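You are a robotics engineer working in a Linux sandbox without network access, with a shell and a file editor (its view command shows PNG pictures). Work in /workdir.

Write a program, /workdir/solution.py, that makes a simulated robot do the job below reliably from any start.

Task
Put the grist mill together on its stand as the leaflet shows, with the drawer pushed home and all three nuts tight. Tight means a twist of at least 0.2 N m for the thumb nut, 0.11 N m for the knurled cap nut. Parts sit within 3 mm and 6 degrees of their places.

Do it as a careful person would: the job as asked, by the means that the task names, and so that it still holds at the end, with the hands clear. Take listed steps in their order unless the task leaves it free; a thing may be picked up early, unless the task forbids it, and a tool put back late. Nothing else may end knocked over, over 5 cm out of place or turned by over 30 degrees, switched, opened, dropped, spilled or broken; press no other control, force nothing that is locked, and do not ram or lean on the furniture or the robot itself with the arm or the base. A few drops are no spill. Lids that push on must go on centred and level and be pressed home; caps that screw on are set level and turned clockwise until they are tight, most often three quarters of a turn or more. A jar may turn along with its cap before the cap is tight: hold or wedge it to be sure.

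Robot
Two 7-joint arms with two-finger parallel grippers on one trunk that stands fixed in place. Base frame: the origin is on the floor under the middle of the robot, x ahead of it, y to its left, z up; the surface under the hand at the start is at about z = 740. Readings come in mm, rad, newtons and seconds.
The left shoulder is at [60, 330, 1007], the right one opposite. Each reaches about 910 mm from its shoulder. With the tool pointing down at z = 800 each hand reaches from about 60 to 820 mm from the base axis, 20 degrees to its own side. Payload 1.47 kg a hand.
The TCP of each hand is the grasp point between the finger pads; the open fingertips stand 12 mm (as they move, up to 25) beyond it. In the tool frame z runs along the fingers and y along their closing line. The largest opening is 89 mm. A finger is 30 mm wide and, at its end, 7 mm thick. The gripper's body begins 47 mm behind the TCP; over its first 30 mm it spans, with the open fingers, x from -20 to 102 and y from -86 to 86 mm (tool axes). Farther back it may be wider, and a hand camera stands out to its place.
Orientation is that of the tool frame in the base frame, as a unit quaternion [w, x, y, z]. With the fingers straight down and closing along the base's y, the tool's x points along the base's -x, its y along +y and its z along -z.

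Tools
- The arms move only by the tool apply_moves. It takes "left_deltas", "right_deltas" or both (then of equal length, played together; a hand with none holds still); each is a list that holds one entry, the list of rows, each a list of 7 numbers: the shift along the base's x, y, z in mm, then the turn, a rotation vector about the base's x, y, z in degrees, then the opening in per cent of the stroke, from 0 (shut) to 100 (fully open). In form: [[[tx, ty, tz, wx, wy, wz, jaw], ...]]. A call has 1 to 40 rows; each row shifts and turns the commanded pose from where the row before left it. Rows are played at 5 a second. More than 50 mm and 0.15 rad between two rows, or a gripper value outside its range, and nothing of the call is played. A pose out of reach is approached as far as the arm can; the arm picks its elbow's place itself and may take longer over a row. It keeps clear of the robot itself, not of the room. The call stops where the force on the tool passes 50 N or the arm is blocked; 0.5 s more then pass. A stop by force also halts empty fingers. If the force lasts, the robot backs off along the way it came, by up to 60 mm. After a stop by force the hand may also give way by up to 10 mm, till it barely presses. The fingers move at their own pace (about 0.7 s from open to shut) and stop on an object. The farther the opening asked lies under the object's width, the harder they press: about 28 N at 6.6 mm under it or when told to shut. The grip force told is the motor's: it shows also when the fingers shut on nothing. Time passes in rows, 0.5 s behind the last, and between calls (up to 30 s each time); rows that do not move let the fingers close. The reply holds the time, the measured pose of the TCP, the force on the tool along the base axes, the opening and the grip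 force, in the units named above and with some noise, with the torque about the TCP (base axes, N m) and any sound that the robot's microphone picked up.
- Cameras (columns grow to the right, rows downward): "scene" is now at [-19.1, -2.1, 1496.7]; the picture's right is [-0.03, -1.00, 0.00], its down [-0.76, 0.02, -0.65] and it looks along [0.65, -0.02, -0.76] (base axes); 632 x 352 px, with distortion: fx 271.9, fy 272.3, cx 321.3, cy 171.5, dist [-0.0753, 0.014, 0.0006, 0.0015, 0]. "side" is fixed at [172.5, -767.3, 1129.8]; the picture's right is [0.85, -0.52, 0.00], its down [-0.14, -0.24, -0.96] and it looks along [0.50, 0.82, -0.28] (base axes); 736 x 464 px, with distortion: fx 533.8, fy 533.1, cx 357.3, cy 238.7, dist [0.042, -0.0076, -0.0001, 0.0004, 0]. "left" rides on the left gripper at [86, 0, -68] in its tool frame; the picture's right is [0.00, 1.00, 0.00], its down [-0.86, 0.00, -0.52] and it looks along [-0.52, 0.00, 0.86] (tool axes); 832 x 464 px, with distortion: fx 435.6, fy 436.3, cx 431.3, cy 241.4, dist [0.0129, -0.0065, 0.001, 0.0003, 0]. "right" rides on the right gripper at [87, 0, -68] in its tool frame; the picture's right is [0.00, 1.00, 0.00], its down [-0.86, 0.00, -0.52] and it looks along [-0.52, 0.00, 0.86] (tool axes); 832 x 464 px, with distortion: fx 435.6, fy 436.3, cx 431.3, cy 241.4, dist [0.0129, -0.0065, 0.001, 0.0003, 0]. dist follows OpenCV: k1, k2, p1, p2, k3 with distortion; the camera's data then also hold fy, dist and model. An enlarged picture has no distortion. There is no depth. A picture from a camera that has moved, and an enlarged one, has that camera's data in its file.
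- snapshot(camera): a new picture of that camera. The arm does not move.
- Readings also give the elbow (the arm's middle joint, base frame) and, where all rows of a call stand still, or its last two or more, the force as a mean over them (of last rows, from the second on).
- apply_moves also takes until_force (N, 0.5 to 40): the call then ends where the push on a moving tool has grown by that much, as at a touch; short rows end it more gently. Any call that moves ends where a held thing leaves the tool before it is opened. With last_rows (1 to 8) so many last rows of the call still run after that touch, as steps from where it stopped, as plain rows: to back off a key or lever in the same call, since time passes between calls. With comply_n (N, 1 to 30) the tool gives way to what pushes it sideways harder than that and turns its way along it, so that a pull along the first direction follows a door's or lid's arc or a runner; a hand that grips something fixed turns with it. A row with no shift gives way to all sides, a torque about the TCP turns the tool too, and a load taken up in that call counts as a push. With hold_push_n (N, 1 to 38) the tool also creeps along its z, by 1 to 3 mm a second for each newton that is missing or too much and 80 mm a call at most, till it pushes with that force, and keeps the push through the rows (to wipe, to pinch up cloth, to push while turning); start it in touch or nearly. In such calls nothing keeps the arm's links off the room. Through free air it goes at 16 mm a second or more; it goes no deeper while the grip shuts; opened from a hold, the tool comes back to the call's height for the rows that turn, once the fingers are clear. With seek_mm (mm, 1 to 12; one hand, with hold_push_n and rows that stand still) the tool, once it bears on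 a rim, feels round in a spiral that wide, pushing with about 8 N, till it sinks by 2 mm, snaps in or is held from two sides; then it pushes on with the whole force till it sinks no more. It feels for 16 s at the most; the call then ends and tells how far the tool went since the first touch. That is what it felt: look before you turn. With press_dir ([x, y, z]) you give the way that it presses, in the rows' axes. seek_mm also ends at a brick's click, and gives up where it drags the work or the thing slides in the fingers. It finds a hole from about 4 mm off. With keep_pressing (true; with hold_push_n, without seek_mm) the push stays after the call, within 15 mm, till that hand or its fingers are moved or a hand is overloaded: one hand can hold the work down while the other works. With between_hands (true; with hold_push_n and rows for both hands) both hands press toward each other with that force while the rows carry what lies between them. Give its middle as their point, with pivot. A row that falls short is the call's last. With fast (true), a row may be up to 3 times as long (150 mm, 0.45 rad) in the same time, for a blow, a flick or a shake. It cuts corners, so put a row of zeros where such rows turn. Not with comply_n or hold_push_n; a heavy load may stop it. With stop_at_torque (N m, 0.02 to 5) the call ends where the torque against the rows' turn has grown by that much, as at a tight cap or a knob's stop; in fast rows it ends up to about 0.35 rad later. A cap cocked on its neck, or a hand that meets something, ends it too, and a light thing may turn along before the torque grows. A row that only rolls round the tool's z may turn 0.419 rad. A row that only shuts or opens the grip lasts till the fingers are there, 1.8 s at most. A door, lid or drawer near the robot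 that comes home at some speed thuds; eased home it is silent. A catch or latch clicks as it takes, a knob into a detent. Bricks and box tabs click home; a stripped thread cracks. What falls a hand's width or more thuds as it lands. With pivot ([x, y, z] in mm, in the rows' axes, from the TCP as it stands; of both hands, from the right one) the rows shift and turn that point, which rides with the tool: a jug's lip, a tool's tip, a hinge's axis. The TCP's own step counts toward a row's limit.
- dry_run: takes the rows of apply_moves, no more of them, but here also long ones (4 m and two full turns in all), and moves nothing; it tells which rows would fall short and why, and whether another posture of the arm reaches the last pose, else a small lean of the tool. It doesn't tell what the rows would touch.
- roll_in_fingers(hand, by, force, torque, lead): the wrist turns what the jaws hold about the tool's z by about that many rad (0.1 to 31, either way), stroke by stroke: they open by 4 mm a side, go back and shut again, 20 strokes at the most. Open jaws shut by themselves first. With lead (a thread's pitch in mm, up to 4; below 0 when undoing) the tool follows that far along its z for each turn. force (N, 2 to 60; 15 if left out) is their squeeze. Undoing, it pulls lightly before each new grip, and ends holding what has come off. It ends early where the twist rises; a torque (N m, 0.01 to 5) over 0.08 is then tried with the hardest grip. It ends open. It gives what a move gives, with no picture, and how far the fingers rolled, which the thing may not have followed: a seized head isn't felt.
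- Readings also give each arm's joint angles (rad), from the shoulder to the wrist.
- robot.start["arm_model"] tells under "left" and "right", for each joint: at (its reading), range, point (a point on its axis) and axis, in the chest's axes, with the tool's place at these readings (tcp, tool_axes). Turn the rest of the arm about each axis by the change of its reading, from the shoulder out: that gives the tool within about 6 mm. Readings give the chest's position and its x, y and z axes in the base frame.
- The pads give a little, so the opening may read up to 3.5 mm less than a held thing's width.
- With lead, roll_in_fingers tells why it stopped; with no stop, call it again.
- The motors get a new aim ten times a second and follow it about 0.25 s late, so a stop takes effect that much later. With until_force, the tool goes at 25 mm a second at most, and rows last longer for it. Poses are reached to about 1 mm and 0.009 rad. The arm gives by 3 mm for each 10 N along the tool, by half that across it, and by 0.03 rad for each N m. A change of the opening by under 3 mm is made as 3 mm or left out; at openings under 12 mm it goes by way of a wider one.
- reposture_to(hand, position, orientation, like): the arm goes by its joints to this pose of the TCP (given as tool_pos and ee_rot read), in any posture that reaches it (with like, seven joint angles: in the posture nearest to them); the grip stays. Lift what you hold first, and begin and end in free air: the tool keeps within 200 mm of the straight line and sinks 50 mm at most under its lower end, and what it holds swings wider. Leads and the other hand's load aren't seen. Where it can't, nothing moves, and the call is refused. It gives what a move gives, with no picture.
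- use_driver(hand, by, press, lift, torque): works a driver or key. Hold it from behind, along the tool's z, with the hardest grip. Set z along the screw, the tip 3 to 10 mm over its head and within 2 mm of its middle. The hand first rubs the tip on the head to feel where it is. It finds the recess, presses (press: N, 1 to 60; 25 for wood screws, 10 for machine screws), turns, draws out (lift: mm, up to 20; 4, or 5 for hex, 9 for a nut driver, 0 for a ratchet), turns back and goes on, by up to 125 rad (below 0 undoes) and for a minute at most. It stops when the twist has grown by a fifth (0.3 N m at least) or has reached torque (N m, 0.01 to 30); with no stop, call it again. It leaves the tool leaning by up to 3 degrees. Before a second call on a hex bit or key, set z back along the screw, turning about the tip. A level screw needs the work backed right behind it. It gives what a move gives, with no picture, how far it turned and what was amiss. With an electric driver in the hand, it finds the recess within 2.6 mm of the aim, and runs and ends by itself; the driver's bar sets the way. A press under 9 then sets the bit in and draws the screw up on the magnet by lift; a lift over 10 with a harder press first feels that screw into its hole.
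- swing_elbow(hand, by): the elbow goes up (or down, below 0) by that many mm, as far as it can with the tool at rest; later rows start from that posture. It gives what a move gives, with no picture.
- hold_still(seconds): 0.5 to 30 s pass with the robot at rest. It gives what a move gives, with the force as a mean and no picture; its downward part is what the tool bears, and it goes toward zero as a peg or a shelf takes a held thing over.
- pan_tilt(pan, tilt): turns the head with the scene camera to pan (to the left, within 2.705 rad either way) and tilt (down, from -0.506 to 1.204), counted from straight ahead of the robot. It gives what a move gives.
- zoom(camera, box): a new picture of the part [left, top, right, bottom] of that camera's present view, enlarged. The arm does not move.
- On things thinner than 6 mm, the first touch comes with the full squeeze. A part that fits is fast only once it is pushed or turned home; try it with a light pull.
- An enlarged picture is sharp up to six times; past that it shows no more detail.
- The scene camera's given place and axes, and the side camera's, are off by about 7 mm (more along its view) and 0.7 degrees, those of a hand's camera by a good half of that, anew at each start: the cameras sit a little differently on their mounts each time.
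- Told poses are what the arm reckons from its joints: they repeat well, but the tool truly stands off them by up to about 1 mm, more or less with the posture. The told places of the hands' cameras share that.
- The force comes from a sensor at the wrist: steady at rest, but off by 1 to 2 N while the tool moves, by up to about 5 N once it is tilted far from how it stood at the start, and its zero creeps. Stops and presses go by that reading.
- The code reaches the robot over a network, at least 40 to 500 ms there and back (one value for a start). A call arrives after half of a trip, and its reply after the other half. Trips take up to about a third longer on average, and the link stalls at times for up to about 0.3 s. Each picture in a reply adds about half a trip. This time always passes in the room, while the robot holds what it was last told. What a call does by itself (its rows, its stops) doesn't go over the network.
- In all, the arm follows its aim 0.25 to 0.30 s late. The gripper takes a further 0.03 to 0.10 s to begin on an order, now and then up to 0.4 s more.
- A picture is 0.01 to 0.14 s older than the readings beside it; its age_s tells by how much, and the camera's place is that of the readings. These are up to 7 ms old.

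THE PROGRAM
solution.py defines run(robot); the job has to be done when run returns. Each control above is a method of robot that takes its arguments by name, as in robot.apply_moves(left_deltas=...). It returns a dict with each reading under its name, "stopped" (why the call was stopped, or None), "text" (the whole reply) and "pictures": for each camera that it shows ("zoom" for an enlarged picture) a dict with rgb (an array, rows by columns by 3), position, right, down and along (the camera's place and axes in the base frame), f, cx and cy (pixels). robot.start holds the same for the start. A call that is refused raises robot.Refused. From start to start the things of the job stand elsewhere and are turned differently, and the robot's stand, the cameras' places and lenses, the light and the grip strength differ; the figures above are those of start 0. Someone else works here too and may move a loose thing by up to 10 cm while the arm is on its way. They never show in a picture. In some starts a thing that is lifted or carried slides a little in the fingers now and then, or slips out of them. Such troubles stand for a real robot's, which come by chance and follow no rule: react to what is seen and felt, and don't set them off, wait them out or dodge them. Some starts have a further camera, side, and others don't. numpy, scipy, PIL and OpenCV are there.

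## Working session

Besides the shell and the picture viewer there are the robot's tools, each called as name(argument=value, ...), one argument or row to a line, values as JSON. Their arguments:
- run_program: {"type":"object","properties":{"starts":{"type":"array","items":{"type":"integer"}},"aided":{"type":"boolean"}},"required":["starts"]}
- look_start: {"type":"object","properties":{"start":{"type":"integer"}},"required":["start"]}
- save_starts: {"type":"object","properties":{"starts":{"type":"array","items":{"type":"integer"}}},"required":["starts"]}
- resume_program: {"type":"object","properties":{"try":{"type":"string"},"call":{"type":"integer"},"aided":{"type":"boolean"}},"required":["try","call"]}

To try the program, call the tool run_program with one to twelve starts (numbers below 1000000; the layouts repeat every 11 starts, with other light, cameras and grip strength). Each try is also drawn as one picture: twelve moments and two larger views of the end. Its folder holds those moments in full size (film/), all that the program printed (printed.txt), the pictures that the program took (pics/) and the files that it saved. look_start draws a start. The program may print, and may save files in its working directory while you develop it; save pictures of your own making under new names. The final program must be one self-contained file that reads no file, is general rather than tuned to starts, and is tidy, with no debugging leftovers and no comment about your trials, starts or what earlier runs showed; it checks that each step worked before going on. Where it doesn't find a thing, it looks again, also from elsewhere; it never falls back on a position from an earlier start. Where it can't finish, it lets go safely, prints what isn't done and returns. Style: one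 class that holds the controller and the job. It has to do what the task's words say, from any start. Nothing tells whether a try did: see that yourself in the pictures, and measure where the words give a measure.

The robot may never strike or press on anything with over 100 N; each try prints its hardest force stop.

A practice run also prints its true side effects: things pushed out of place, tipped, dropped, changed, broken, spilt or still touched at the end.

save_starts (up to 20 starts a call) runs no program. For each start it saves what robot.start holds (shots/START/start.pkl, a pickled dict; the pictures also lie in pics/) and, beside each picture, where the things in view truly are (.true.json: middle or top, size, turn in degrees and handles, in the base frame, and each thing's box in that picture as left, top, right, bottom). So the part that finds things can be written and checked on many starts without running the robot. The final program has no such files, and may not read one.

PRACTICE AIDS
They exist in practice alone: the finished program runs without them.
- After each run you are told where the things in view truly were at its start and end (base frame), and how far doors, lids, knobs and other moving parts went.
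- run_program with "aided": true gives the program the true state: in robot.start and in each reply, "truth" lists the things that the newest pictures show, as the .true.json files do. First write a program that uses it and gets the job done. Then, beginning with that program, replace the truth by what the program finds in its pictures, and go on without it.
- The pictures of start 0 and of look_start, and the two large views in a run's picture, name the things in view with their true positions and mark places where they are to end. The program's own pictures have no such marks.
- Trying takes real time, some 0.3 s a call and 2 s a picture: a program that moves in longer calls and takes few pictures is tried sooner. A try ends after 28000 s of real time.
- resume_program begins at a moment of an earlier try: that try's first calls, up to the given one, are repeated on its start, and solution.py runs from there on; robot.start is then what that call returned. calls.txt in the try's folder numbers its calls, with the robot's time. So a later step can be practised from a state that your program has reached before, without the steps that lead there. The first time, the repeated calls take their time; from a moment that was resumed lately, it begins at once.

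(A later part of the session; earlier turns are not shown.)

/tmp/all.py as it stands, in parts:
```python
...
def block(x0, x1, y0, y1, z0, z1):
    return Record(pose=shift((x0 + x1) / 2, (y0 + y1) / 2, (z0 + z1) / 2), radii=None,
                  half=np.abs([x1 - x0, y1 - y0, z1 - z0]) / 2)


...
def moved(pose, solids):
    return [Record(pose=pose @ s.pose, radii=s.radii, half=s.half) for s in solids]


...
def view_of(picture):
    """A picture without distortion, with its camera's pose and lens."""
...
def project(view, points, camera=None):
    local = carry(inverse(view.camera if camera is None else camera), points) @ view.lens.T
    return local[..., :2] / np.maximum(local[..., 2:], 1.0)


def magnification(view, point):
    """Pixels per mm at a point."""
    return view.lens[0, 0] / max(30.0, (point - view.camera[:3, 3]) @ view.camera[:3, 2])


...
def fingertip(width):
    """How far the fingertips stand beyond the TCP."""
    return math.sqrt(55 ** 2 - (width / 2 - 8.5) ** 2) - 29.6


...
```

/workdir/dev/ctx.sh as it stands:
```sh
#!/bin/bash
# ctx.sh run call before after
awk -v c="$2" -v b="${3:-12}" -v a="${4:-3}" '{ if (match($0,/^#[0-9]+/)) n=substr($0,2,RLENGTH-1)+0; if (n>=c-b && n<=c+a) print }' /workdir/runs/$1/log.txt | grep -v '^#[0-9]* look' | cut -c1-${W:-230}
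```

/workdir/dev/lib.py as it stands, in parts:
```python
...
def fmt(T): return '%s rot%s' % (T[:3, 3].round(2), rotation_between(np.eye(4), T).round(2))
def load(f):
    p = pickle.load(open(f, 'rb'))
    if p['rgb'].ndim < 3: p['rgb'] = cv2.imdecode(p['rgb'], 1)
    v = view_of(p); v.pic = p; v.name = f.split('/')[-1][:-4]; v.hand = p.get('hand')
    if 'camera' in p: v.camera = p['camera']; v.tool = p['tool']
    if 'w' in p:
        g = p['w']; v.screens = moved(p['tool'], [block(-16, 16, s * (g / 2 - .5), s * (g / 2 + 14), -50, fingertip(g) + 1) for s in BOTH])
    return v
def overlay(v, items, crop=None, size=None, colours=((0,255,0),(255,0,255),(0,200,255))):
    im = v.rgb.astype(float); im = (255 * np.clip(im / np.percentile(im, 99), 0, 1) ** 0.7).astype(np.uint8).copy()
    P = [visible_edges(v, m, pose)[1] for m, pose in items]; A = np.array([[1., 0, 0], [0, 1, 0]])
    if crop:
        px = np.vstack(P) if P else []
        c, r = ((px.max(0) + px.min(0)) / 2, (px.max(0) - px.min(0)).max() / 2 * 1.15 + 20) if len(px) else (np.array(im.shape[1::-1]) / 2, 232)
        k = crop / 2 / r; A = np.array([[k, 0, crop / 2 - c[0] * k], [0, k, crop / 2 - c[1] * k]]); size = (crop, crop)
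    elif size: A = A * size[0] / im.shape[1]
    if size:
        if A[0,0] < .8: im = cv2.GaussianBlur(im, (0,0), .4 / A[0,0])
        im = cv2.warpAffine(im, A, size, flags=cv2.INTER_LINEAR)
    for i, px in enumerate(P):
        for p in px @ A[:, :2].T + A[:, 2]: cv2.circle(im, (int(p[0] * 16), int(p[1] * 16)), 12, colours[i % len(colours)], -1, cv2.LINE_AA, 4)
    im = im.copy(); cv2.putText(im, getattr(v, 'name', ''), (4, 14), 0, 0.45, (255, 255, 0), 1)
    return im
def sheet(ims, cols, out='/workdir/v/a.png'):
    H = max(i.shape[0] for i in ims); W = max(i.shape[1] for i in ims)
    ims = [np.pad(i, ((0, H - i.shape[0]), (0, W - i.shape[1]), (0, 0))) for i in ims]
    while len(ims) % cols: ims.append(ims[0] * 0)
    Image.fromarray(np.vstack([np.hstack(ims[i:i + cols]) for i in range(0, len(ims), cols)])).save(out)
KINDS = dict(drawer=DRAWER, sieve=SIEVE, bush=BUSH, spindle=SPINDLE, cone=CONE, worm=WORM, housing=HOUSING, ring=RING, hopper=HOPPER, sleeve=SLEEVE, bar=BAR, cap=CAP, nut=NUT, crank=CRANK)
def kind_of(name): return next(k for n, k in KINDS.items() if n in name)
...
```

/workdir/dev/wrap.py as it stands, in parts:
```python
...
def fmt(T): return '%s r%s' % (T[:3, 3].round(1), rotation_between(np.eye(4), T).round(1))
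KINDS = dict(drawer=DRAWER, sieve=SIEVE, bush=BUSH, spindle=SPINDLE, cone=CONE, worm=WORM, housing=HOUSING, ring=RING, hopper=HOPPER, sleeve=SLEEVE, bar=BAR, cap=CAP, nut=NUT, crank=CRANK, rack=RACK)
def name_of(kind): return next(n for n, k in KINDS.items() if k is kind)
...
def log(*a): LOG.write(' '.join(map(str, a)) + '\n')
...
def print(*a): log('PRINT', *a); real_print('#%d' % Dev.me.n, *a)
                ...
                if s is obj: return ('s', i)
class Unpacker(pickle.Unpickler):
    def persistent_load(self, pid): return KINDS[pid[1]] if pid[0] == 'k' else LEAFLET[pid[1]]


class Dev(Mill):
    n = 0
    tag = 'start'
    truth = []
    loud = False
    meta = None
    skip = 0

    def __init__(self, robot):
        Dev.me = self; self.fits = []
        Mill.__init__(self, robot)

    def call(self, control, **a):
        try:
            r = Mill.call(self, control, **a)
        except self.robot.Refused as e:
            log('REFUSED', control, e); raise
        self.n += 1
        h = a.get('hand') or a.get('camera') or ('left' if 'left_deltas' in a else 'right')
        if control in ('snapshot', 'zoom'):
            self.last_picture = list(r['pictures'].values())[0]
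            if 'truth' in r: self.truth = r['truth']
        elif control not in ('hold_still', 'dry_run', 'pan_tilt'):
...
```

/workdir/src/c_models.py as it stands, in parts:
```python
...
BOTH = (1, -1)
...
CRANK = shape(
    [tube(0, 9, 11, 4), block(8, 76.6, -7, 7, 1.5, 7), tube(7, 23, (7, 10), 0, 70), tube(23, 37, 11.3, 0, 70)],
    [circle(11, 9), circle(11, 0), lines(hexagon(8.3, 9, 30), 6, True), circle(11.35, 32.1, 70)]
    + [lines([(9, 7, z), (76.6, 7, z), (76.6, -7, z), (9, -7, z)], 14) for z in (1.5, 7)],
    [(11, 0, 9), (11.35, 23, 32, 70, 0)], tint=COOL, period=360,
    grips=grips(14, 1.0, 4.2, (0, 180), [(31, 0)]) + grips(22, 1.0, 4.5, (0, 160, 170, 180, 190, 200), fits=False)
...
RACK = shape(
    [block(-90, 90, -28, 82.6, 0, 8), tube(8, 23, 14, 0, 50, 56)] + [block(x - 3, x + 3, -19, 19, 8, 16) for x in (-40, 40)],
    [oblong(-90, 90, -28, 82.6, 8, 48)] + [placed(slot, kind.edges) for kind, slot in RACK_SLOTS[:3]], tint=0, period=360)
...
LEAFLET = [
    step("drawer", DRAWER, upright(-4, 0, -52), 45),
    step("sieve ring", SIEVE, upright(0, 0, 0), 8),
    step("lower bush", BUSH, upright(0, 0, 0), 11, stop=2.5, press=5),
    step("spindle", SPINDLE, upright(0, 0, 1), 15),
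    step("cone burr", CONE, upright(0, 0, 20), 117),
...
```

```bash
cd /workdir; echo ---- 26; dev/ctx.sh 018_start26 116 16 2 | head -40; grep -v '^#' runs/018_start26/calls.txt | sed -n '108,135p' | tr '\n' ';'; echo; echo ---- 29; dev/ctx.sh 018_start29 707 8 1
```

```text
---- 26
#100 t176 apply r[0. 0. 0. 0. 0. 0.]  -> [ 521.  -279.9  766.4] w34.0 F[0.2, -0.2, -0.2] j7 0.32 
#101 t177 apply r[ 0.  0. 12.  0.  0.  0.] until_f=8 -> [ 519.8 -279.9  778.8] w34.0 F[0.0, 0.1, -0.3] j7 0.32 
#102 t179 apply r[0. 0. 0. 0. 0. 0.]  -> [ 520.  -279.9  778.6] w42.0 F[0.2, 0.1, -0.2] j7 0.32 
#103 t182 apply r[ 0.  0. 48.  0.  0.  0.] until_f=8 -> [ 521.  -280.   826.7] w42.0 F[0.3, 0.3, 0.1] j7 0.32 
#104 t184 repos r  -> [ 399.6 -330.  1090.9] w42.0 F[-0.4, -1.1, 0.2] j7 0.01 
#105 t186 apply l[0. 0. 0. 0. 0. 0.]  -> [ 400.1  330.4 1089.8] w70.8 F[-0.2, -0.3, 0.0] j7 -0.00 
#106 t190 repos l  -> [501.7 -97.9 834.8] w70.8 F[0.2, -0.4, -0.2] j7 0.33 
    fit ring 0.86 d [-0.2  0.  -0. ] r[-0.  -0.  -0.2]
#109 t193 apply l[ -0.2   0.  -10.    0.    0.   -0.2]  -> [501.6 -97.  825.2] w70.8 F[-0.1, -0.3, 0.0] j7 0.32 
#110 t196 apply l[  0.   0. -50.   0.   0.   0.] until_f=6 -> [501.5 -97.4 774.7] w70.8 F[0.1, -0.2, -0.2] j7 0.32 
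#111 t199 apply l[0. 0. 0. 0. 0. 0.]  -> [501.5 -97.5 775. ] w55.2 F[0.3, -0.6, -0.1] j7 0.32 
    fit ring 0.84 d [ 0.2 -0.   0. ] r[0.  0.  0.7]
#114 t204 apply l[ 0.  0. 60.  0.  0.  0.] until_f=12 -> [501.6 -97.7 835.2] w55.2 F[0.0, -0.4, -1.9] j7 0.32 
== fetched ring left lean 0 cost 0.0
REFUSED reposture_to it found no way there; nothing moved
#115 t205 repos l  -> [ 440.5 -184.2  836.7] w55.2 F[1.0, -0.1, -1.4] j7 0.48 
REFUSED reposture_to it found no way there; nothing moved
#116 t207 repos l  -> [ 402.5 -223.5  838. ] w55.2 F[0.2, -0.2, -1.6] j7 0.56 
REFUSED reposture_to it found no way there; nothing moved
PRINT fit the drawer: the arm can't go there (it found no way there; nothing moved)
#117 t209 apply r[0. 0. 0. 0. 0. 0.]  -> [ 400.2 -329.9 1090.3] w50.0 F[0.3, -0.9, -0.2] j7 0.01 
REFUSED reposture_to it found no way there; nothing moved
REFUSED reposture_to it found no way there; nothing moved
#118 t211 repos l  -> [ 391.9 -232.5  837.3] w55.2 F[0.1, -0.4, -1.6] j7 0.58 
REFUSED reposture_to it found no way there; nothing moved
PRINT fit the drawer: the arm can't go there (it found no way there; nothing moved)
108 191.5 s zoom;109 193.1 s apply_moves;110 196.1 s apply_moves;111 198.7 s apply_moves;112 200.0 s hold_still;113 200.2 s snapshot;114 203.7 s apply_moves;115 205.2 s reposture_to;116 207.4 s reposture_to;117 208.9 s apply_moves;118 210.8 s reposture_to;119 212.3 s apply_moves;120 214.9 s reposture_to;121 216.4 s apply_moves;122 218.6 s apply_moves;123 220.8 s apply_moves;124 224.0 s apply_moves;125 226.2 s reposture_to;126 228.9 s reposture_to;
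---- 29
#699 t1402 apply l[0. 0. 0. 0. 0. 0.]  -> [601.6 -14.6 938.5] w20.5 F[1.1, -0.6, 0.6] j7 0.02 
#700 t1403 apply l[ 0.  0. 12.  0.  0.  0.] until_f=8 -> [601.4 -14.9 951.2] w20.5 F[1.2, -0.8, 0.3] j7 0.02 
#701 t1404 apply l[0. 0. 0. 0. 0. 0.]  -> [601.4 -14.9 950.9] w28.5 F[1.3, -0.8, 0.4] j7 0.02 
#702 t1406 apply l[ 0.  0. 18.  0.  0.  0.] until_f=8 -> [601.8 -14.7 968.5] w28.5 F[0.9, -0.6, 0.3] j7 0.02 
    fit crank 0.44 d [-0.2  0.6 -0. ] r[ 0.  -0.   0.9]
==== fit the cap nut (call 704)
#705 t1408 apply l[0. 0. 0. 0. 0. 0.]  -> [602.1 -14.3 968.7] w36.5 F[1.2, -0.3, 0.3] j7 0.02 
REFUSED reposture_to it found no way there; nothing moved
#706 t1411 repos l  -> [ 532.1 -145.8  925. ] w36.5 F[1.0, -0.3, 0.6] j7 -1.13 
REFUSED reposture_to it found no way there; nothing moved
#707 t1412 repos l  -> [ 485.1 -204.   901.3] w36.5 F[0.8, -0.5, 0.3] j7 -1.70 
REFUSED reposture_to it found no way there; nothing moved
PRINT fit the cap nut: the arm can't go there (it found no way there; nothing moved)
#708 t1413 apply l[0. 0. 0. 0. 0. 0.]  -> [ 485.  -204.   901.3] w44.5 F[1.0, -0.6, 0.4] j7 -1.70 
```

```bash
cd /workdir; echo ---- 25; grep -n -B4 -A3 -i 'passes\|50 N\|overload\|force on the tool' runs/018_start25/log.txt | grep -v ' look ' | cut -c1-260 | head -30; echo ---- 31; dev/ctx.sh 018_start31 162 10 0; dev/ctx.sh 018_start31 558 16 0; echo ---- 24; dev/ctx.sh 018_start24 614 88 0 | grep -E 'fit|stop_at|PRINT|===='
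```

```text
---- 25
223-    fit sieve 0.79 d [-0.4 -0.6  0.9] r[ 0.1  0.1 -0. ]
224-    fit stand 0.86 d [-0.  0.  0.] r[ 0. -0. -0.]
225-#234 t373 apply l[ 0.2  0.2 -6.5 -0.2  0.3 -0.1]  -> [678.9  19.8 837.9] w55.3 F[0.0, 0.0, -0.4] j7 -1.63 
226-#235 t374 apply l[  0.    0.  -19.3   0.    0.    0. ] until_f=7 -> [679.   19.7 828.9] w55.3 F[-0.6, 0.5, -0.6] j7 -1.63 stopped in row 4 (left hand): TOUCH
227:#236 t376 apply l[0. 0. 0. 0. 0. 0.] hold_pu=10,seek_mm=3,press_d=[0, 0, -1] -> [679.3  20.4 821.9] w54.7 F[-0.3, 0.4, 0.1] j7 -1.63 stopped in row 3 (left hand): the force on the tool passed its limit at 50 N (the readings are from after the stop); the co
228-     TEXT ['the left tool went since the first touch: [0.2, 0.4, -7.2]']
229-#237 t377 apply l[0. 0. 0. 0. 0. 0.]  -> [679.3  20.5 821.9] w61.9 F[-0.2, 0.0, 0.0] j7 -1.63 
230-#238 t378 apply l[ 0.  0. 12.  0.  0.  0.] until_f=8 -> [679.4  20.2 833.7] w61.9 F[-0.4, 0.1, -0.4] j7 -1.63 
---- 31
    fit sieve 0.81 d [ 0. -0.  0.] r[ 0. -0. -0.]
==== fit the lower bush (call 152)
#153 t242 repos l  -> [ 400.1  330.1 1090.2] w69.6 F[0.5, -1.3, -1.1] j7 -0.00 
#154 t243 apply r[0. 0. 0. 0. 0. 0.]  -> [ 399.9 -329.9 1089.8] w36.0 F[0.3, 0.3, 0.1] j7 0.01 
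#155 t247 repos r  -> [ 602.1 -193.1  835.3] w36.0 F[0.5, 0.5, 0.0] j7 2.37 
    fit bush 0.79 d [ 0.2 -0.1  0. ] r[ 0. -0. -0.]
#158 t249 apply r[ -0.4   0.2 -10.   -0.    0.    0. ]  -> [ 601.5 -193.   824.9] w36.0 F[0.5, 0.3, 0.1] j7 2.37 
#159 t252 apply r[  0.   0. -50.   0.   0.   0.] until_f=6 -> [ 602.  -192.8  774.3] w36.0 F[0.2, 0.3, 0.2] j7 2.37 
#160 t253 apply r[0. 0. 0. 0. 0. 0.]  -> [ 602.  -192.8  774.5] w0.0 F[0.1, 0.3, 0.1] j7 2.37 
    fit bush 0.00 d [0. 0. 0.] r[0. 0. 0.]
PRINT fit the lower bush: the fingers have missed the part
#542 t1234 apply l[ 0.  0. 60.  0.  0.  0.] until_f=12 -> [762.6  77.8 828.4] w14.0 F[0.3, -0.4, -1.1] j7 -0.41 
== fetched crank left lean -10 cost 5.2
#543 t1236 repos l  -> [656.7 114.8 979.1] w14.0 F[0.4, -0.9, -1.6] j7 -0.41 
#544 t1238 repos l  -> [ 605.1   50.9 1027.8] w14.0 F[-0.4, -0.2, -1.1] j7 1.28 
#545 t1239 repos l  -> [606.1  50.6 978.9] w14.0 F[-0.3, -0.9, -1.3] j7 1.30 
    TRUTH held mill crank [0.72 0.51 0.1 ] yaw -139.0 tilt 0
    fit crank 0.79 d [0. 0. 0.] r[ 0.1  0.1 -0.5]
    fit crank 0.81 d [0.4 0.4 0.8] r[ 0.8 -0.7 -0.5]
    fit stand 0.88 d [ 0.1  0.1 -0. ] r[0.  0.  0.1]
#548 t1242 apply l[ 0.4 -0.1 -7.3 -0.  -0.1  0.7]  -> [605.9  50.2 971.1] w14.0 F[0.0, -0.8, -0.9] j7 1.32 
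#549 t1244 apply l[  0.    0.  -29.8   0.    0.    0. ] until_f=7 -> [606.5  49.7 951. ] w14.0 F[-0.4, -0.3, -0.7] j7 1.33 stopped in row 6 (left hand): TOUCH
#550 t1258 apply l[0. 0. 0. 0. 0. 0.] hold_pu=10,seek_mm=3,press_d=[0, 0, -1] -> [602.8  51.8 946.3] w14.0 F[1.6, -1.4, -0.6] j7 1.35 stopped in row 3 (left hand): it sank and bears again, or is held from two sides; the commanded 
     TEXT ['the left tool went since the first touch: [-3.7, 1.8, -4.3]']
#551 t1259 apply l[ 0.   0.  -5.9  0.   0.   0. ] until_f=7 -> [602.6  50.6 946.1] w14.0 F[0.7, -1.0, 5.2] j7 1.36 
#552 t1271 apply l[0. 0. 0. 0. 0. 0.] hold_pu=10,seek_mm=3,press_d=[0, 0, -1] -> [606.9  50.8 945.7] w14.0 F[-0.9, -0.2, 0.2] j7 1.34 stopped in row 3 (left hand): it sank and bears again, or is held from two sides; the commanded 
     TEXT ['the left tool went since the first touch: [4.1, 0.3, -0.2]']
#553 t1272 apply l[0. 0. 0. 0. 0. 0.]  -> [607.8  51.  945.8] w20.4 F[0.2, -0.1, 0.0] j7 1.34 
#554 t1273 apply l[ 0.  0. 12.  0.  0.  0.] until_f=8 -> [607.9  51.  957.8] w20.4 F[-0.2, -0.4, -0.5] j7 1.33 
#555 t1274 apply l[0. 0. 0. 0. 0. 0.]  -> [607.9  51.  957.6] w28.4 F[-0.2, -0.4, -0.5] j7 1.33 
#556 t1275 apply l[ 0.  0. 18.  0.  0.  0.] until_f=8 -> [607.7  51.1 975.5] w28.4 F[-0.3, -0.1, -0.5] j7 1.32 
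    fit crank 0.50 d [ 0.   0.5 -0. ] r[ 0.  -0.   0.5]
PRINT fit the crank: the part isn't seen in its seat
---- 24
    fit cap 0.79 d [-0.1  0.1 -0. ] r[ 0. -0.  0.]
    fit cap 0.78 d [ 0.1 -0.1 -0. ] r[-0. -0.  0.]
    fit cap 0.77 d [-0.   0.2  0.1] r[-0.2  0.1  0. ]
    fit cap 0.85 d [ 0.7  1.4 -1.6] r[-0.7  0.4 -0. ]
    fit stand 0.85 d [-0.3  0.2 -0. ] r[-0.   0.   0.1]
    fit cap 0.76 d [ 0.1  0.2 -0. ] r[-0.  0.  0.]
==== tighten the cap nut (call 548)
    fit crank 0.85 d [-0.4  0.3  0. ] r[-4.6 -3.9 -0.6]
#556 t1277 apply r[   0.    0.    0.    0.   -0. -100.] stop_at=0.15 -> [627.3 -29.3 956.4] w20.8 F[-0.4, 1.2, -0.4] j7 -0.12 
#557 t1281 apply r[   0.    0.    0.    0.   -0. -100.] stop_at=0.15 -> [627.6 -29.6 956.2] w20.8 F[-0.3, 0.9, -0.3] j7 1.53 
    fit crank 0.72 d [-0.2 -0.3  0. ] r[-0.8 -0.2 -0.6]
#567 t1304 apply r[   0.    0.    0.    0.   -0. -100.] stop_at=0.15 -> [627.3 -29.7 956.3] w22.0 F[-0.4, 1.0, -1.5] j7 -0.12 
#568 t1307 apply r[   0.    0.    0.    0.   -0. -100.] stop_at=0.15 -> [627.3 -29.9 956.3] w22.0 F[-0.9, 1.0, -1.7] j7 1.53 
    fit crank 0.75 d [-0.3  0.   0. ] r[-1.  -0.3 -0.5]
#578 t1329 apply r[   0.    0.    0.    0.   -0. -100.] stop_at=0.15 -> [627.9 -30.2 957.2] w21.2 F[-0.6, 0.6, 0.0] j7 -0.11 
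#579 t1333 apply r[   0.    0.    0.    0.   -0. -100.] stop_at=0.15 -> [627.7 -29.6 956.9] w21.2 F[-0.7, 1.1, 0.3] j7 1.54 
    fit crank 0.76 d [ 0.4 -0.4  0. ] r[-1.4 -0.4  0. ]
#589 t1354 apply r[   0.    0.    0.    0.   -0. -100.] stop_at=0.15 -> [627.9 -30.4 956.8] w22.0 F[-1.0, -0.1, 0.2] j7 -0.12 
#590 t1358 apply r[   0.    0.    0.    0.   -0. -100.] stop_at=0.15 -> [628.  -29.9 956.4] w22.0 F[-1.0, 0.7, 0.4] j7 1.53 
    fit crank 0.77 d [ 0.3 -0.4  0. ] r[-2.6 -0.7  0.1]
#600 t1380 apply r[   0.    0.    0.    0.   -0. -100.] stop_at=0.15 -> [627.9 -30.  956.9] w21.6 F[-0.6, 0.6, 0.3] j7 -0.13 
#601 t1384 apply r[   0.    0.    0.    0.   -0. -100.] stop_at=0.15 -> [627.5 -29.8 956.6] w21.2 F[-0.1, 0.2, 0.1] j7 1.54 
    fit crank 0.78 d [-0.4  0.6  0. ] r[-3.1 -0.8 -0.3]
#611 t1405 apply r[   0.    0.    0.    0.   -0. -100.] stop_at=0.15 -> [627.2 -30.1 956.5] w22.0 F[-0.2, 1.2, -1.0] j7 -0.12 
#612 t1409 apply r[   0.    0.    0.    0.   -0. -100.] stop_at=0.15 -> [627.3 -30.2 956.2] w22.0 F[-0.2, 0.9, -1.0] j7 1.53 
PRINT tighten the cap nut: the crank doesn't come to its place
```

```bash
cd /workdir; for x in "018_start27 278" "018_start29 412" "018_start29 506" "018_start30 114" "018_start30 630" "018_start34 210"; do echo "---- $x"; W=200 dev/ctx.sh $x 2 1 | grep -v '^    fit'; done; echo; W=220 dev/ctx.sh 018_start30 690 24 8 | grep -v ' repos '
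```

```text
---- 018_start27 278
#277 t455 apply l[ 0.  0. 60.  0.  0.  0.] until_f=12 -> [697.4 246.  832.7] w67.6 F[-0.7, -0.4, -2.9] j7 -2.11 
== fetched housing left lean -55 cost 7.0
#278 t457 repos l  -> [697.8 246.7 956.7] w0.0 F[-0.3, -0.7, 0.2] j7 -1.94 stopped (left hand): the held thing left the tool; the commanded pose is now the measured one
     TEXT ['heard: thud']
PRINT fit the burr housing: the part slipped out of the fingers
#279 t458 apply l[0. 0. 0. 0. 0. 0.]  -> [697.8 246.9 957.4] w8.1 F[-0.7, -0.6, 0.5] j7 -1.94 
---- 018_start29 412
#412 t654 apply l[ 0.  0. 60.  0.  0.  0.] until_f=12 -> [700.4 363.3 854.4] w0.0 F[0.9, -0.6, 0.4] j7 -0.17 stopped in row 3 (left hand): the held thing left the tool; the commanded pose is now the m
PRINT fit the hopper: the part slipped out of the fingers
#413 t655 apply l[0. 0. 0. 0. 0. 0.]  -> [700.2 363.3 854.2] w8.0 F[1.2, -0.4, 0.2] j7 -0.17 
---- 018_start29 506
#506 t802 apply r[ 0.  0. 60.  0.  0.  0.] until_f=12 -> [ 699.8 -224.6  881.2] w0.0 F[0.4, -0.2, -0.3] j7 -1.29 stopped in row 3 (right hand): the held thing left the tool; the commanded pose is now 
PRINT fit the right sleeve: the part slipped out of the fingers
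#507 t804 apply l[0. 0. 0. 0. 0. 0.]  -> [ 400.   330.1 1090. ] w25.9 F[0.7, -0.1, 0.5] j7 -0.00 
---- 018_start30 114
#112 t196 apply l[ 0.  0. 60.  0.  0.  0.] until_f=12 -> [ 505.2 -105.3  834.9] w22.0 F[-0.4, 0.8, -0.6] j7 -2.49 
== fetched bush left lean 0 cost 0.0
#113 t197 repos l  -> [ 500.3 -180.2  837.4] w22.0 F[-0.4, 0.5, -0.6] j7 -2.40 
#114 t198 apply l[  0.  -0. -67.   0.   0.   0.] until_f=5 -> [ 500.9 -179.6  818. ] w0.0 F[-0.5, 0.5, -0.6] j7 -2.40 stopped in row 2 (left hand): the held thing left the tool; the commanded pose is 
PRINT fit the drawer: the part slipped out of the fingers
#115 t200 apply l[0. 0. 0. 0. 0. 0.]  -> [ 500.9 -179.3  817.9] w8.1 F[-0.6, 0.6, -0.2] j7 -2.40 
---- 018_start30 630
#630 t1652 apply l[ 0.  0. 60.  0.  0.  0.] until_f=12 -> [ 387.8 -201.   828.2] w0.0 F[0.6, 0.6, -0.4] j7 -2.19 stopped in row 3 (left hand): the held thing left the tool; the commanded pose is now t
PRINT fit the cap nut: the part slipped out of the fingers
#631 t1653 apply l[0. 0. 0. 0. 0. 0.]  -> [ 388.  -201.1  828.3] w8.1 F[0.5, 0.5, -0.2] j7 -2.19 
---- 018_start34 210
#208 t322 apply r[ 0.  0. 60.  0.  0.  0.] until_f=12 -> [ 676.9 -393.4  903.5] w12.0 F[0.2, -0.5, -0.9] j7 2.19 
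== fetched spindle right lean 0 cost 0.0
#209 t322 repos r  -> [ 677.  -393.3  954.2] w12.0 F[0.4, -0.4, -0.7] j7 2.18 
#210 t324 repos r  -> [542.1 -73.8 964.4] w0.0 F[0.2, -0.4, 0.3] j7 2.59 stopped (right hand): the held thing left the tool; the commanded pose is now the measured one
     TEXT ['heard: thud']
PRINT fit the spindle: the part slipped out of the fingers
#211 t325 apply l[0. 0. 0. 0. 0. 0.]  -> [ 399.7  329.6 1089.3] w78.1 F[0.6, 1.2, 0.6] j7 -0.01 

#667 t1704 apply l[0. 0. 0. 0. 0. 0.]  -> [ 400.   330.8 1089.7] w36.0 F[0.5, 0.6, 0.1] j7 0.00 
    fit cap 0.71 d [-0.4  0.4 -0. ] r[0. 0. 0.]
#671 t1711 apply l[ -1.2  -0.2 -10.    0.    0.   -0. ]  -> [ 378.7 -171.7  819.2] w36.0 F[-0.1, 0.3, 0.0] j7 -2.21 
#672 t1714 apply l[  0.   0. -50.   0.   0.   0.] until_f=6 -> [ 379.3 -171.5  768.5] w36.0 F[-0.4, 0.1, -0.1] j7 -2.21 
#673 t1716 apply l[0. 0. 0. 0. 0. 0.]  -> [ 379.1 -172.6  768.3] w20.9 F[-0.2, 0.2, -0.3] j7 -2.20 
    fit cap 0.68 d [ 0.1  0.  -0. ] r[ 0. -0.  0.]
#676 t1721 apply l[ 0.  0. 60.  0.  0.  0.] until_f=12 -> [ 379.4 -172.3  828. ] w20.9 F[0.0, 0.1, -0.3] j7 -2.20 
== fetched cap left lean 0 cost 0.4
    fit cap 0.65 d [0.1 0.2 0.1] r[ 0.  -0.1  0. ]
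    fit cap 0.80 d [ 3.  -0.1 -2.4] r[-0.1 -2.8  0. ]
    fit stand 0.81 d [-0.1 -0.1  0. ] r[-0.  0.  0.]
#680 t1726 apply l[-1.3 -0.3 -4.5  0.2  2.7  0. ]  -> [626.5 -30.3 973.2] w20.9 F[0.0, 0.4, -0.3] j7 -2.57 
#681 t1727 apply l[  0.    0.  -14.1   0.    0.    0. ] until_f=7 -> [627.5 -30.5 962.7] w20.9 F[0.2, 0.0, 3.3] j7 -2.57 
#682 t1728 apply l[0. 0. 0. 0. 0. 0.]  -> [626.4 -30.5 959.7] w28.4 F[0.2, 0.3, 0.2] j7 -2.57 
#683 t1729 apply l[ 0.  0. 12.  0.  0.  0.] until_f=8 -> [627.  -30.6 971.3] w28.4 F[0.2, 0.2, -0.2] j7 -2.57 
#684 t1730 apply l[0. 0. 0. 0. 0. 0.]  -> [627.  -30.5 971.5] w36.5 F[0.1, 0.4, -0.2] j7 -2.57 
#685 t1732 apply l[ 0.  0. 18.  0.  0.  0.] until_f=8 -> [626.3 -30.7 989.8] w36.5 F[0.2, 0.3, -0.2] j7 -2.57 
    fit cap 0.73 d [ 0.1 -0.   0. ] r[-0. -0. -0.]
==== tighten the cap nut (call 687)
    fit crank 0.76 d [ 0.7  0.6 -0. ] r[-2.7 -5.6  0.8]
#693 t1747 apply l[0. 0. 0. 0. 0. 0.]  -> [ 400.   330.1 1090.2] w60.3 F[0.1, 0.2, 0.2] j7 -0.00 
#695 t1755 apply l[69.4  6.6 -6.1  0.  -0.   0. ] until_f=6 -> [549.2  -2.3 944.7] w60.3 F[0.3, 0.6, 0.3] j7 2.60 
#696 t1756 apply l[0. 0. 0. 0. 0. 0.]  -> [548.8  -2.5 944.7] w26.4 F[0.3, 0.6, 0.2] j7 2.60 
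#697 t1758 apply r[0. 0. 0. 0. 0. 0.]  -> [ 400.1 -329.6 1090.1] w36.0 F[0.6, -0.8, -1.2] j7 0.00 
```

```bash
cd /workdir; ls runs/018_start30/pics | sed -n '9,16p' | tr '\n' ' '; ls runs/018_start30/*.pkl | head -4 | tr '\n' ' '; python3 - <<'E'
s=open('/workdir/dev/lib.py').read()
a=s.index('def load(f):'); b=s.index('def overlay')
s=s[:a]+'''class Unpacker(pickle.Unpickler):
    def persistent_load(self, pid): return KINDS[pid[1]] if pid[0] == 'k' else LEAFLET[pid[1]]
def rundir(run): return glob.glob('/workdir/runs/%s' % run.replace('_', '_start') if 'start' not in run else '/workdir/runs/' + run)[0]
@functools.lru_cache(None)
def pic_index(d): return [(f, json.load(open(f))) for f in sorted(glob.glob(d + '/pics/*.json')) if 'true' not in f]
def meta(f): return Unpacker(open(f, 'rb')).load()
def looks(run, a=0, b=9999): return [f for f in sorted(glob.glob(rundir(run) + '/[0-9]*.pkl')) if a <= int(os.path.basename(f)[:4]) <= b]
def load(f, n=None):
    if n is not None: f = '%s/%04d.pkl' % (rundir(f), n)
    p = meta(f)
    if 'rgb' not in p:
        num = lambda g: int(os.path.basename(g).split('_')[0])
        c = [g for g, j in pic_index(os.path.dirname(f)) if abs(j['f'] - p['f']) < .11 and np.abs(np.array(j['position']) - p['position']).max() < .11]
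        p['rgb'] = np.array(Image.open(min(c, key=lambda g: abs(num(g) - p['n']))[:-4] + 'png').convert('RGB'))
    elif p['rgb'].ndim < 3: p['rgb'] = cv2.imdecode(p['rgb'], 1)
    v = view_of(p); v.pic = p; v.name = f.split('/')[-2].replace('start', '') + ':' + f.split('/')[-1][:-4]; v.hand = p.get('hand')
    if 'camera' in p: v.camera = p['camera']; v.tool = p['tool']
    if 'w' in p:
        g = p['w']; v.screens = moved(p['tool'], [block(-16, 16, s * (g / 2 - .5), s * (g / 2 + 14), -50, fingertip(g) + 1) for s in BOTH])
    return v
def around(v, point, r, size=320):
    c = project(v, np.array(point, float)); k = size / 2 / (r * magnification(v, np.array(point, float)))
    im = v.rgb.astype(float); im = (255 * np.clip(im / np.percentile(im, 99), 0, 1) ** 0.7).astype(np.uint8)
    im = cv2.warpAffine(im, np.array([[k, 0, size / 2 - c[0] * k], [0, k, size / 2 - c[1] * k]]), (size, size), flags=cv2.INTER_CUBIC)
    cv2.putText(im, v.name, (4, 14), 0, 0.45, (255, 255, 0), 1); return im
'''+s[b:]
s=s.replace("crank=CRANK)","crank=CRANK, rack=RACK)")
open('/workdir/dev/lib.py','w').write(s)
E
cat > /tmp/v1.py <<'E'
import sys; sys.path.insert(0,'/workdir/dev')
from lib import *
ims=[]
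for run,ns in (('018_30',(670,675,687)),('018_31',(547,558)),('018_24',(552,563,607))):
    for n in ns:
        f=looks(run,n-1,n+2)[0]; v=load(f); ims.append(overlay(v,[],size=(416,232)))
        print(v.name,[(t['name'],t['centre'],t['yaw'],t['tilt']) for t in v.pic['truth'] if 'cap' in t['name'] or 'crank' in t['name']])
for f in looks('018_34',211,247):
    v=load(f)
    for t in v.pic['truth']:
        if 'spindle' in t['name']: print(v.name,t); ims.append(cv2.resize(around(v,t['centre'],100,232),(232,232)))
sheet(ims[:12],3)
E
python3 /tmp/v1.py
```

```text
005_left.json 005_left.png 010_zoom.json 010_zoom.png 014_zoom.json 014_zoom.png 017_zoom.json 017_zoom.png runs/018_start30/0004.pkl runs/018_start30/0008.pkl runs/018_start30/0011.pkl runs/018_start30/0014.pkl 018_30:0670 [('mill crank', [594.0, -14.0, 932.0], 155.0, 6)]
018_30:0675 [('mill crank', [594.0, -14.0, 932.0], 155.0, 6)]
018_30:0687 [('mill crank', [594.0, -14.0, 932.0], 155.0, 6)]
018_31:0547 [('mill crank', [602.0, 47.0, 969.0], -139.0, 0)]
018_31:0558 [('mill crank', [599.0, 44.0, 936.0], -138.0, 10)]
018_24:0551 [('mill crank', [605.0, 0.0, 932.0], 128.0, 6)]
018_24:0562 [('mill crank', [618.0, 5.0, 931.0], 105.0, 6)]
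018_24:0606 [('mill crank', [618.0, 5.0, 931.0], 104.0, 6)]
018_34:0218 {'name': 'mill spindle', 'centre': [552.0, 70.0, 748.0], 'size': [20.0, 20.0, 136.0], 'yaw': 172.0, 'tilt': 92, 'foot_top_z': [734.0, 762.0]}
018_34:0221 {'name': 'mill spindle', 'centre': [552.0, 70.0, 748.0], 'size': [20.0, 20.0, 136.0], 'yaw': 172.0, 'tilt': 92, 'foot_top_z': [734.0, 762.0]}
018_34:0224 {'name': 'mill spindle', 'centre': [552.0, 70.0, 748.0], 'size': [20.0, 20.0, 136.0], 'yaw': 172.0, 'tilt': 92, 'foot_top_z': [734.0, 762.0]}
018_34:0227 {'name': 'mill spindle', 'centre': [552.0, 70.0, 748.0], 'size': [20.0, 20.0, 136.0], 'yaw': 172.0, 'tilt': 92, 'foot_top_z': [734.0, 762.0]}
018_34:0230 {'name': 'mill spindle', 'centre': [552.0, 70.0, 748.0], 'size': [20.0, 20.0, 136.0], 'yaw': 172.0, 'tilt': 92, 'foot_top_z': [734.0, 762.0]}
018_34:0235 {'name': 'mill spindle', 'centre': [552.0, 70.0, 748.0], 'size': [20.0, 20.0, 136.0], 'yaw': 172.0, 'tilt': 92, 'foot_top_z': [734.0, 762.0]}
018_34:0238 {'name': 'mill spindle', 'centre': [552.0, 70.0, 748.0], 'size': [20.0, 20.0, 136.0], 'yaw': 172.0, 'tilt': 92, 'foot_top_z': [734.0, 762.0]}
018_34:0241 {'name': 'mill spindle', 'centre': [552.0, 70.0, 748.0], 'size': [20.0, 20.0, 136.0], 'yaw': 172.0, 'tilt': 92, 'foot_top_z': [734.0, 762.0]}
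018_34:0244 {'name': 'mill spindle', 'centre': [552.0, 70.0, 748.0], 'size': [20.0, 20.0, 136.0], 'yaw': 172.0, 'tilt': 92, 'foot_top_z': [734.0, 762.0]}
018_34:0247 {'name': 'mill spindle', 'centre': [552.0, 70.0, 748.0], 'size': [20.0, 20.0, 136.0], 'yaw': 172.0, 'tilt': 92, 'foot_top_z': [734.0, 762.0]}
```

View /workdir/v/a.png

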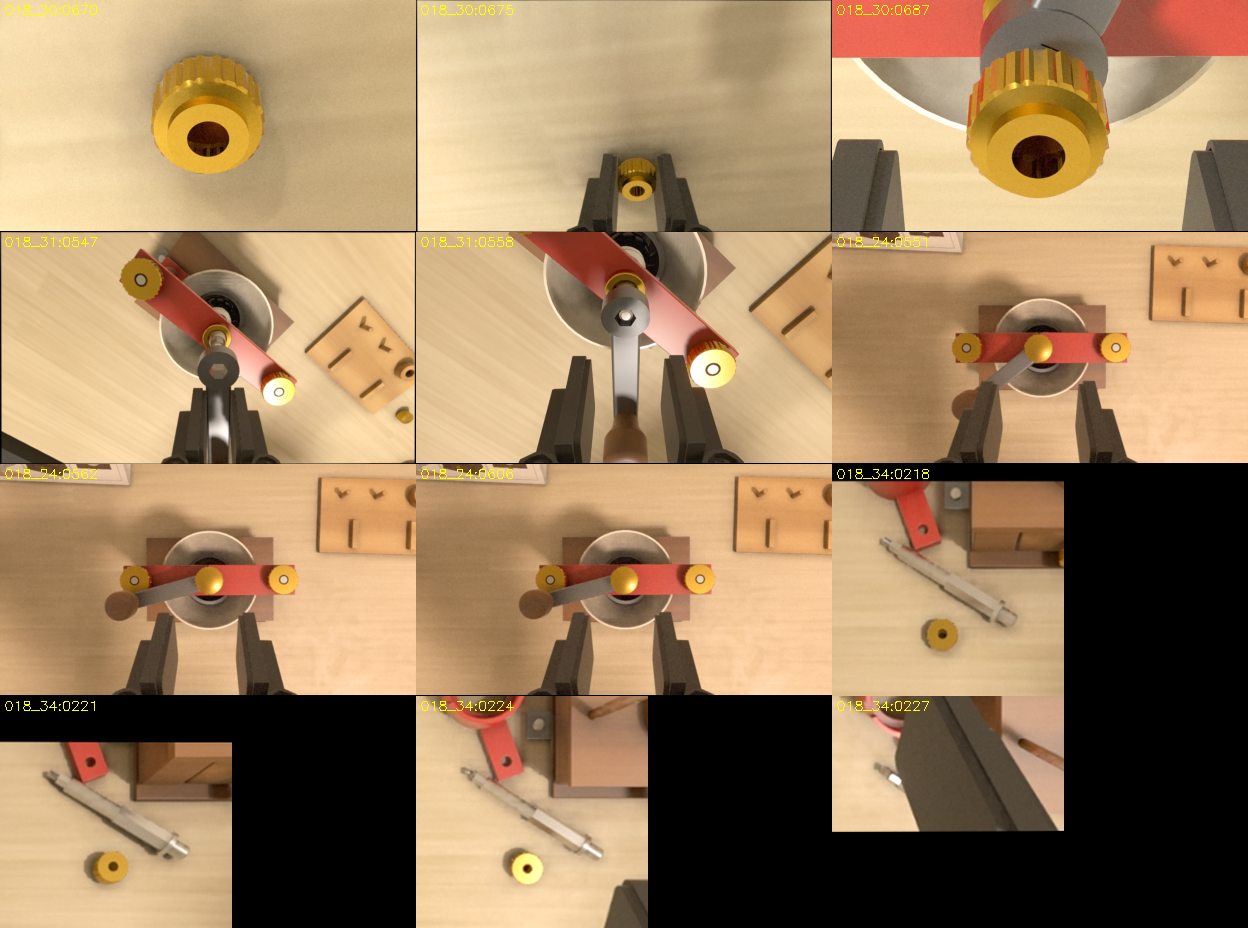

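```bash
cd /workdir; python3 - <<'E'
import glob,re,numpy as np
rows=[]
for f in sorted(glob.glob('runs/01[78]_*/log.txt')):
    L=open(f).read().split('\n')
    for i,l in enumerate(L):
        m=re.match(r'\s+TRUTH held (.*) \[(.*)\] yaw (\S+) tilt (\d+)',l)
        if m and 'fit' in L[i+2] and 'fit' in L[i+1]:
            d=np.array(m[2].split(),float); rows.append((m[1],d,int(m[4])))
            if np.linalg.norm(d)>2.2 or int(m[4])>2: print(f[5:16],m[1],d,'tilt',m[4],'|',L[i+1].strip()[4:],'|',L[i+2].strip()[4:])
for n in sorted({r[0] for r in rows}):
    D=np.array([r[1] for r in rows if r[0]==n]); print(n,len(D),D.mean(0).round(1),D.std(0).round(1))
E
grep -h 'hold_pu' -A1 runs/01[78]_*/log.txt | grep -c hold_pu; for f in runs/01[78]_*/log.txt; do awk '/====/{n=$0} /hold_pu/{print n}' $f | sed 's/ (call.*//' | sort | uniq -c | awk '{c=$1; $1=$2=$3=$4=""; printf "%s x%s;", $0, c}'; echo; done | tr -s ' '
```

```text
017_start0/ enamel hopper [-1.42 -1.04 -1.4 ] tilt 2 | hopper 0.52 d [-0.6 -0.1 -0.3] r[-0.   0.3 -0.1] | hopper 0.84 d [-1.1 -0.1 -1.8] r[0.3 0.9 0.5]
018_start23 feed worm [ -0.24  -0.09 -12.94] tilt 0 | worm 0.38 d [-0.  -0.4  0. ] r[ 0.2 -0.  -0.1] | worm 0.79 d [  0.2  -0.2 -12.1] r[ 0.2 -1.8 -0. ]
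018_start24 enamel hopper [-0.7   0.32  1.58] tilt 3 | hopper 0.61 d [ 0.2 -0.1  0.2] r[ 0.  -0.3 -0.1] | hopper 0.63 d [ 0.7 -0.2 -0.2] r[ 0.5 -0.8 -0.2]
018_start25 enamel hopper [-0.86  1.55 -1.42] tilt 3 | hopper 0.51 d [-0.7  0.6 -0.6] r[0.3 0.5 0.2] | hopper 0.76 d [-0.1  1.2 -3.2] r[ 1.8 -0.1  0.5]
018_start27 feed worm [ -0.4    0.54 -11.  ] tilt 1 | worm 0.21 d [ 0.  -0.3  0. ] r[ 0.2  0.  -0.1] | worm 0.63 d [  0.3  -0.1 -10.9] r[-0.  -2.9 -0.1]
018_start29 enamel hopper [-2.18  0.44 -3.39] tilt 4 | hopper 0.36 d [-0.6  0.2 -0.1] r[-0.1  0.1  0.6] | hopper 0.44 d [-1.8  2.2 -5.3] r[2.2 2.5 0.1]
018_start30 grits drawer [-0.94 -0.18 -2.12] tilt 3 | drawer 0.63 d [-0.  -0.3 -0. ] r[ 0.   0.1 -0. ] | drawer 0.75 d [-0.9 -0.2 -2.9] r[ 0.2  2.6 -0.3]
018_start31 enamel hopper [-0.18  1.48 -2.92] tilt 3 | hopper 0.44 d [ 0.1  0.2 -0.1] r[0.1 0.2 0.3] | hopper 0.69 d [ 0.6  1.4 -4.8] r[ 1.6 -0.6  0.4]
018_start33 grits drawer [-0.46 -0.77 -1.82] tilt 3 | drawer 0.59 d [ 0.5  0.7 -0.2] r[0.2 0.1 0.6] | drawer 0.69 d [ 0.1 -0.2 -2.2] r[ 0.3  1.8 -0.3]
brass bush 20 [ 0.1  0.  -0. ] [0.3 0.4 0.7]
bridge bar 9 [ 0.1 -0.1  0.2] [0.3 0.4 0.4]
burr housing 9 [-0.1  0.1  0. ] [0.6 0.3 0.4]
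cone burr 10 [-0.3 -0.  -0. ] [0.3 0.4 0.5]
enamel hopper 9 [-0.8  0.2 -0.8] [0.7 0.9 1.6]
feed worm 10 [-0.  -0.1 -2.4] [0.3 0.5 4.8]
grits drawer 14 [-0.3 -0.3 -0.1] [0.5 0.5 0.8]
knurled cap nut 1 [-0.1  0.6  1. ] [0. 0. 0.]
mill crank 9 [ 0.2 -0.2  0.3] [1.1 0.5 0.3]
mill spindle 10 [ 0.2 -0.1  0. ] [0.3 0.7 0.3]
ring burr 9 [-0.1 -0.1  0.1] [0.4 0.3 0.4]
sieve ring 11 [-0.3 -0.8  0.3] [0.4 0.4 0.3]
spacer sleeve 18 [ 0.  -0.3  0.2] [0.3 0.5 0.3]
thumb nut 18 [-0.1 -0.1  0.1] [0.3 0.4 0.3]
34
 burr housing x2; crank x1; feed worm x1; left sleeve x1; ring burr x1;

 feed worm x2; lower bush x1;
 feed worm x2; left sleeve x1; sieve ring x1;
 burr housing x1; feed worm x1; sieve ring x1;

 burr housing x2; left sleeve x1;
 bridge bar x1; feed worm x1;
 burr housing x1; feed worm x1; left sleeve x1;
 bridge bar x1; burr housing x1; feed worm x2; left sleeve x1;
 crank x2; feed worm x2;
 feed worm x1;
```

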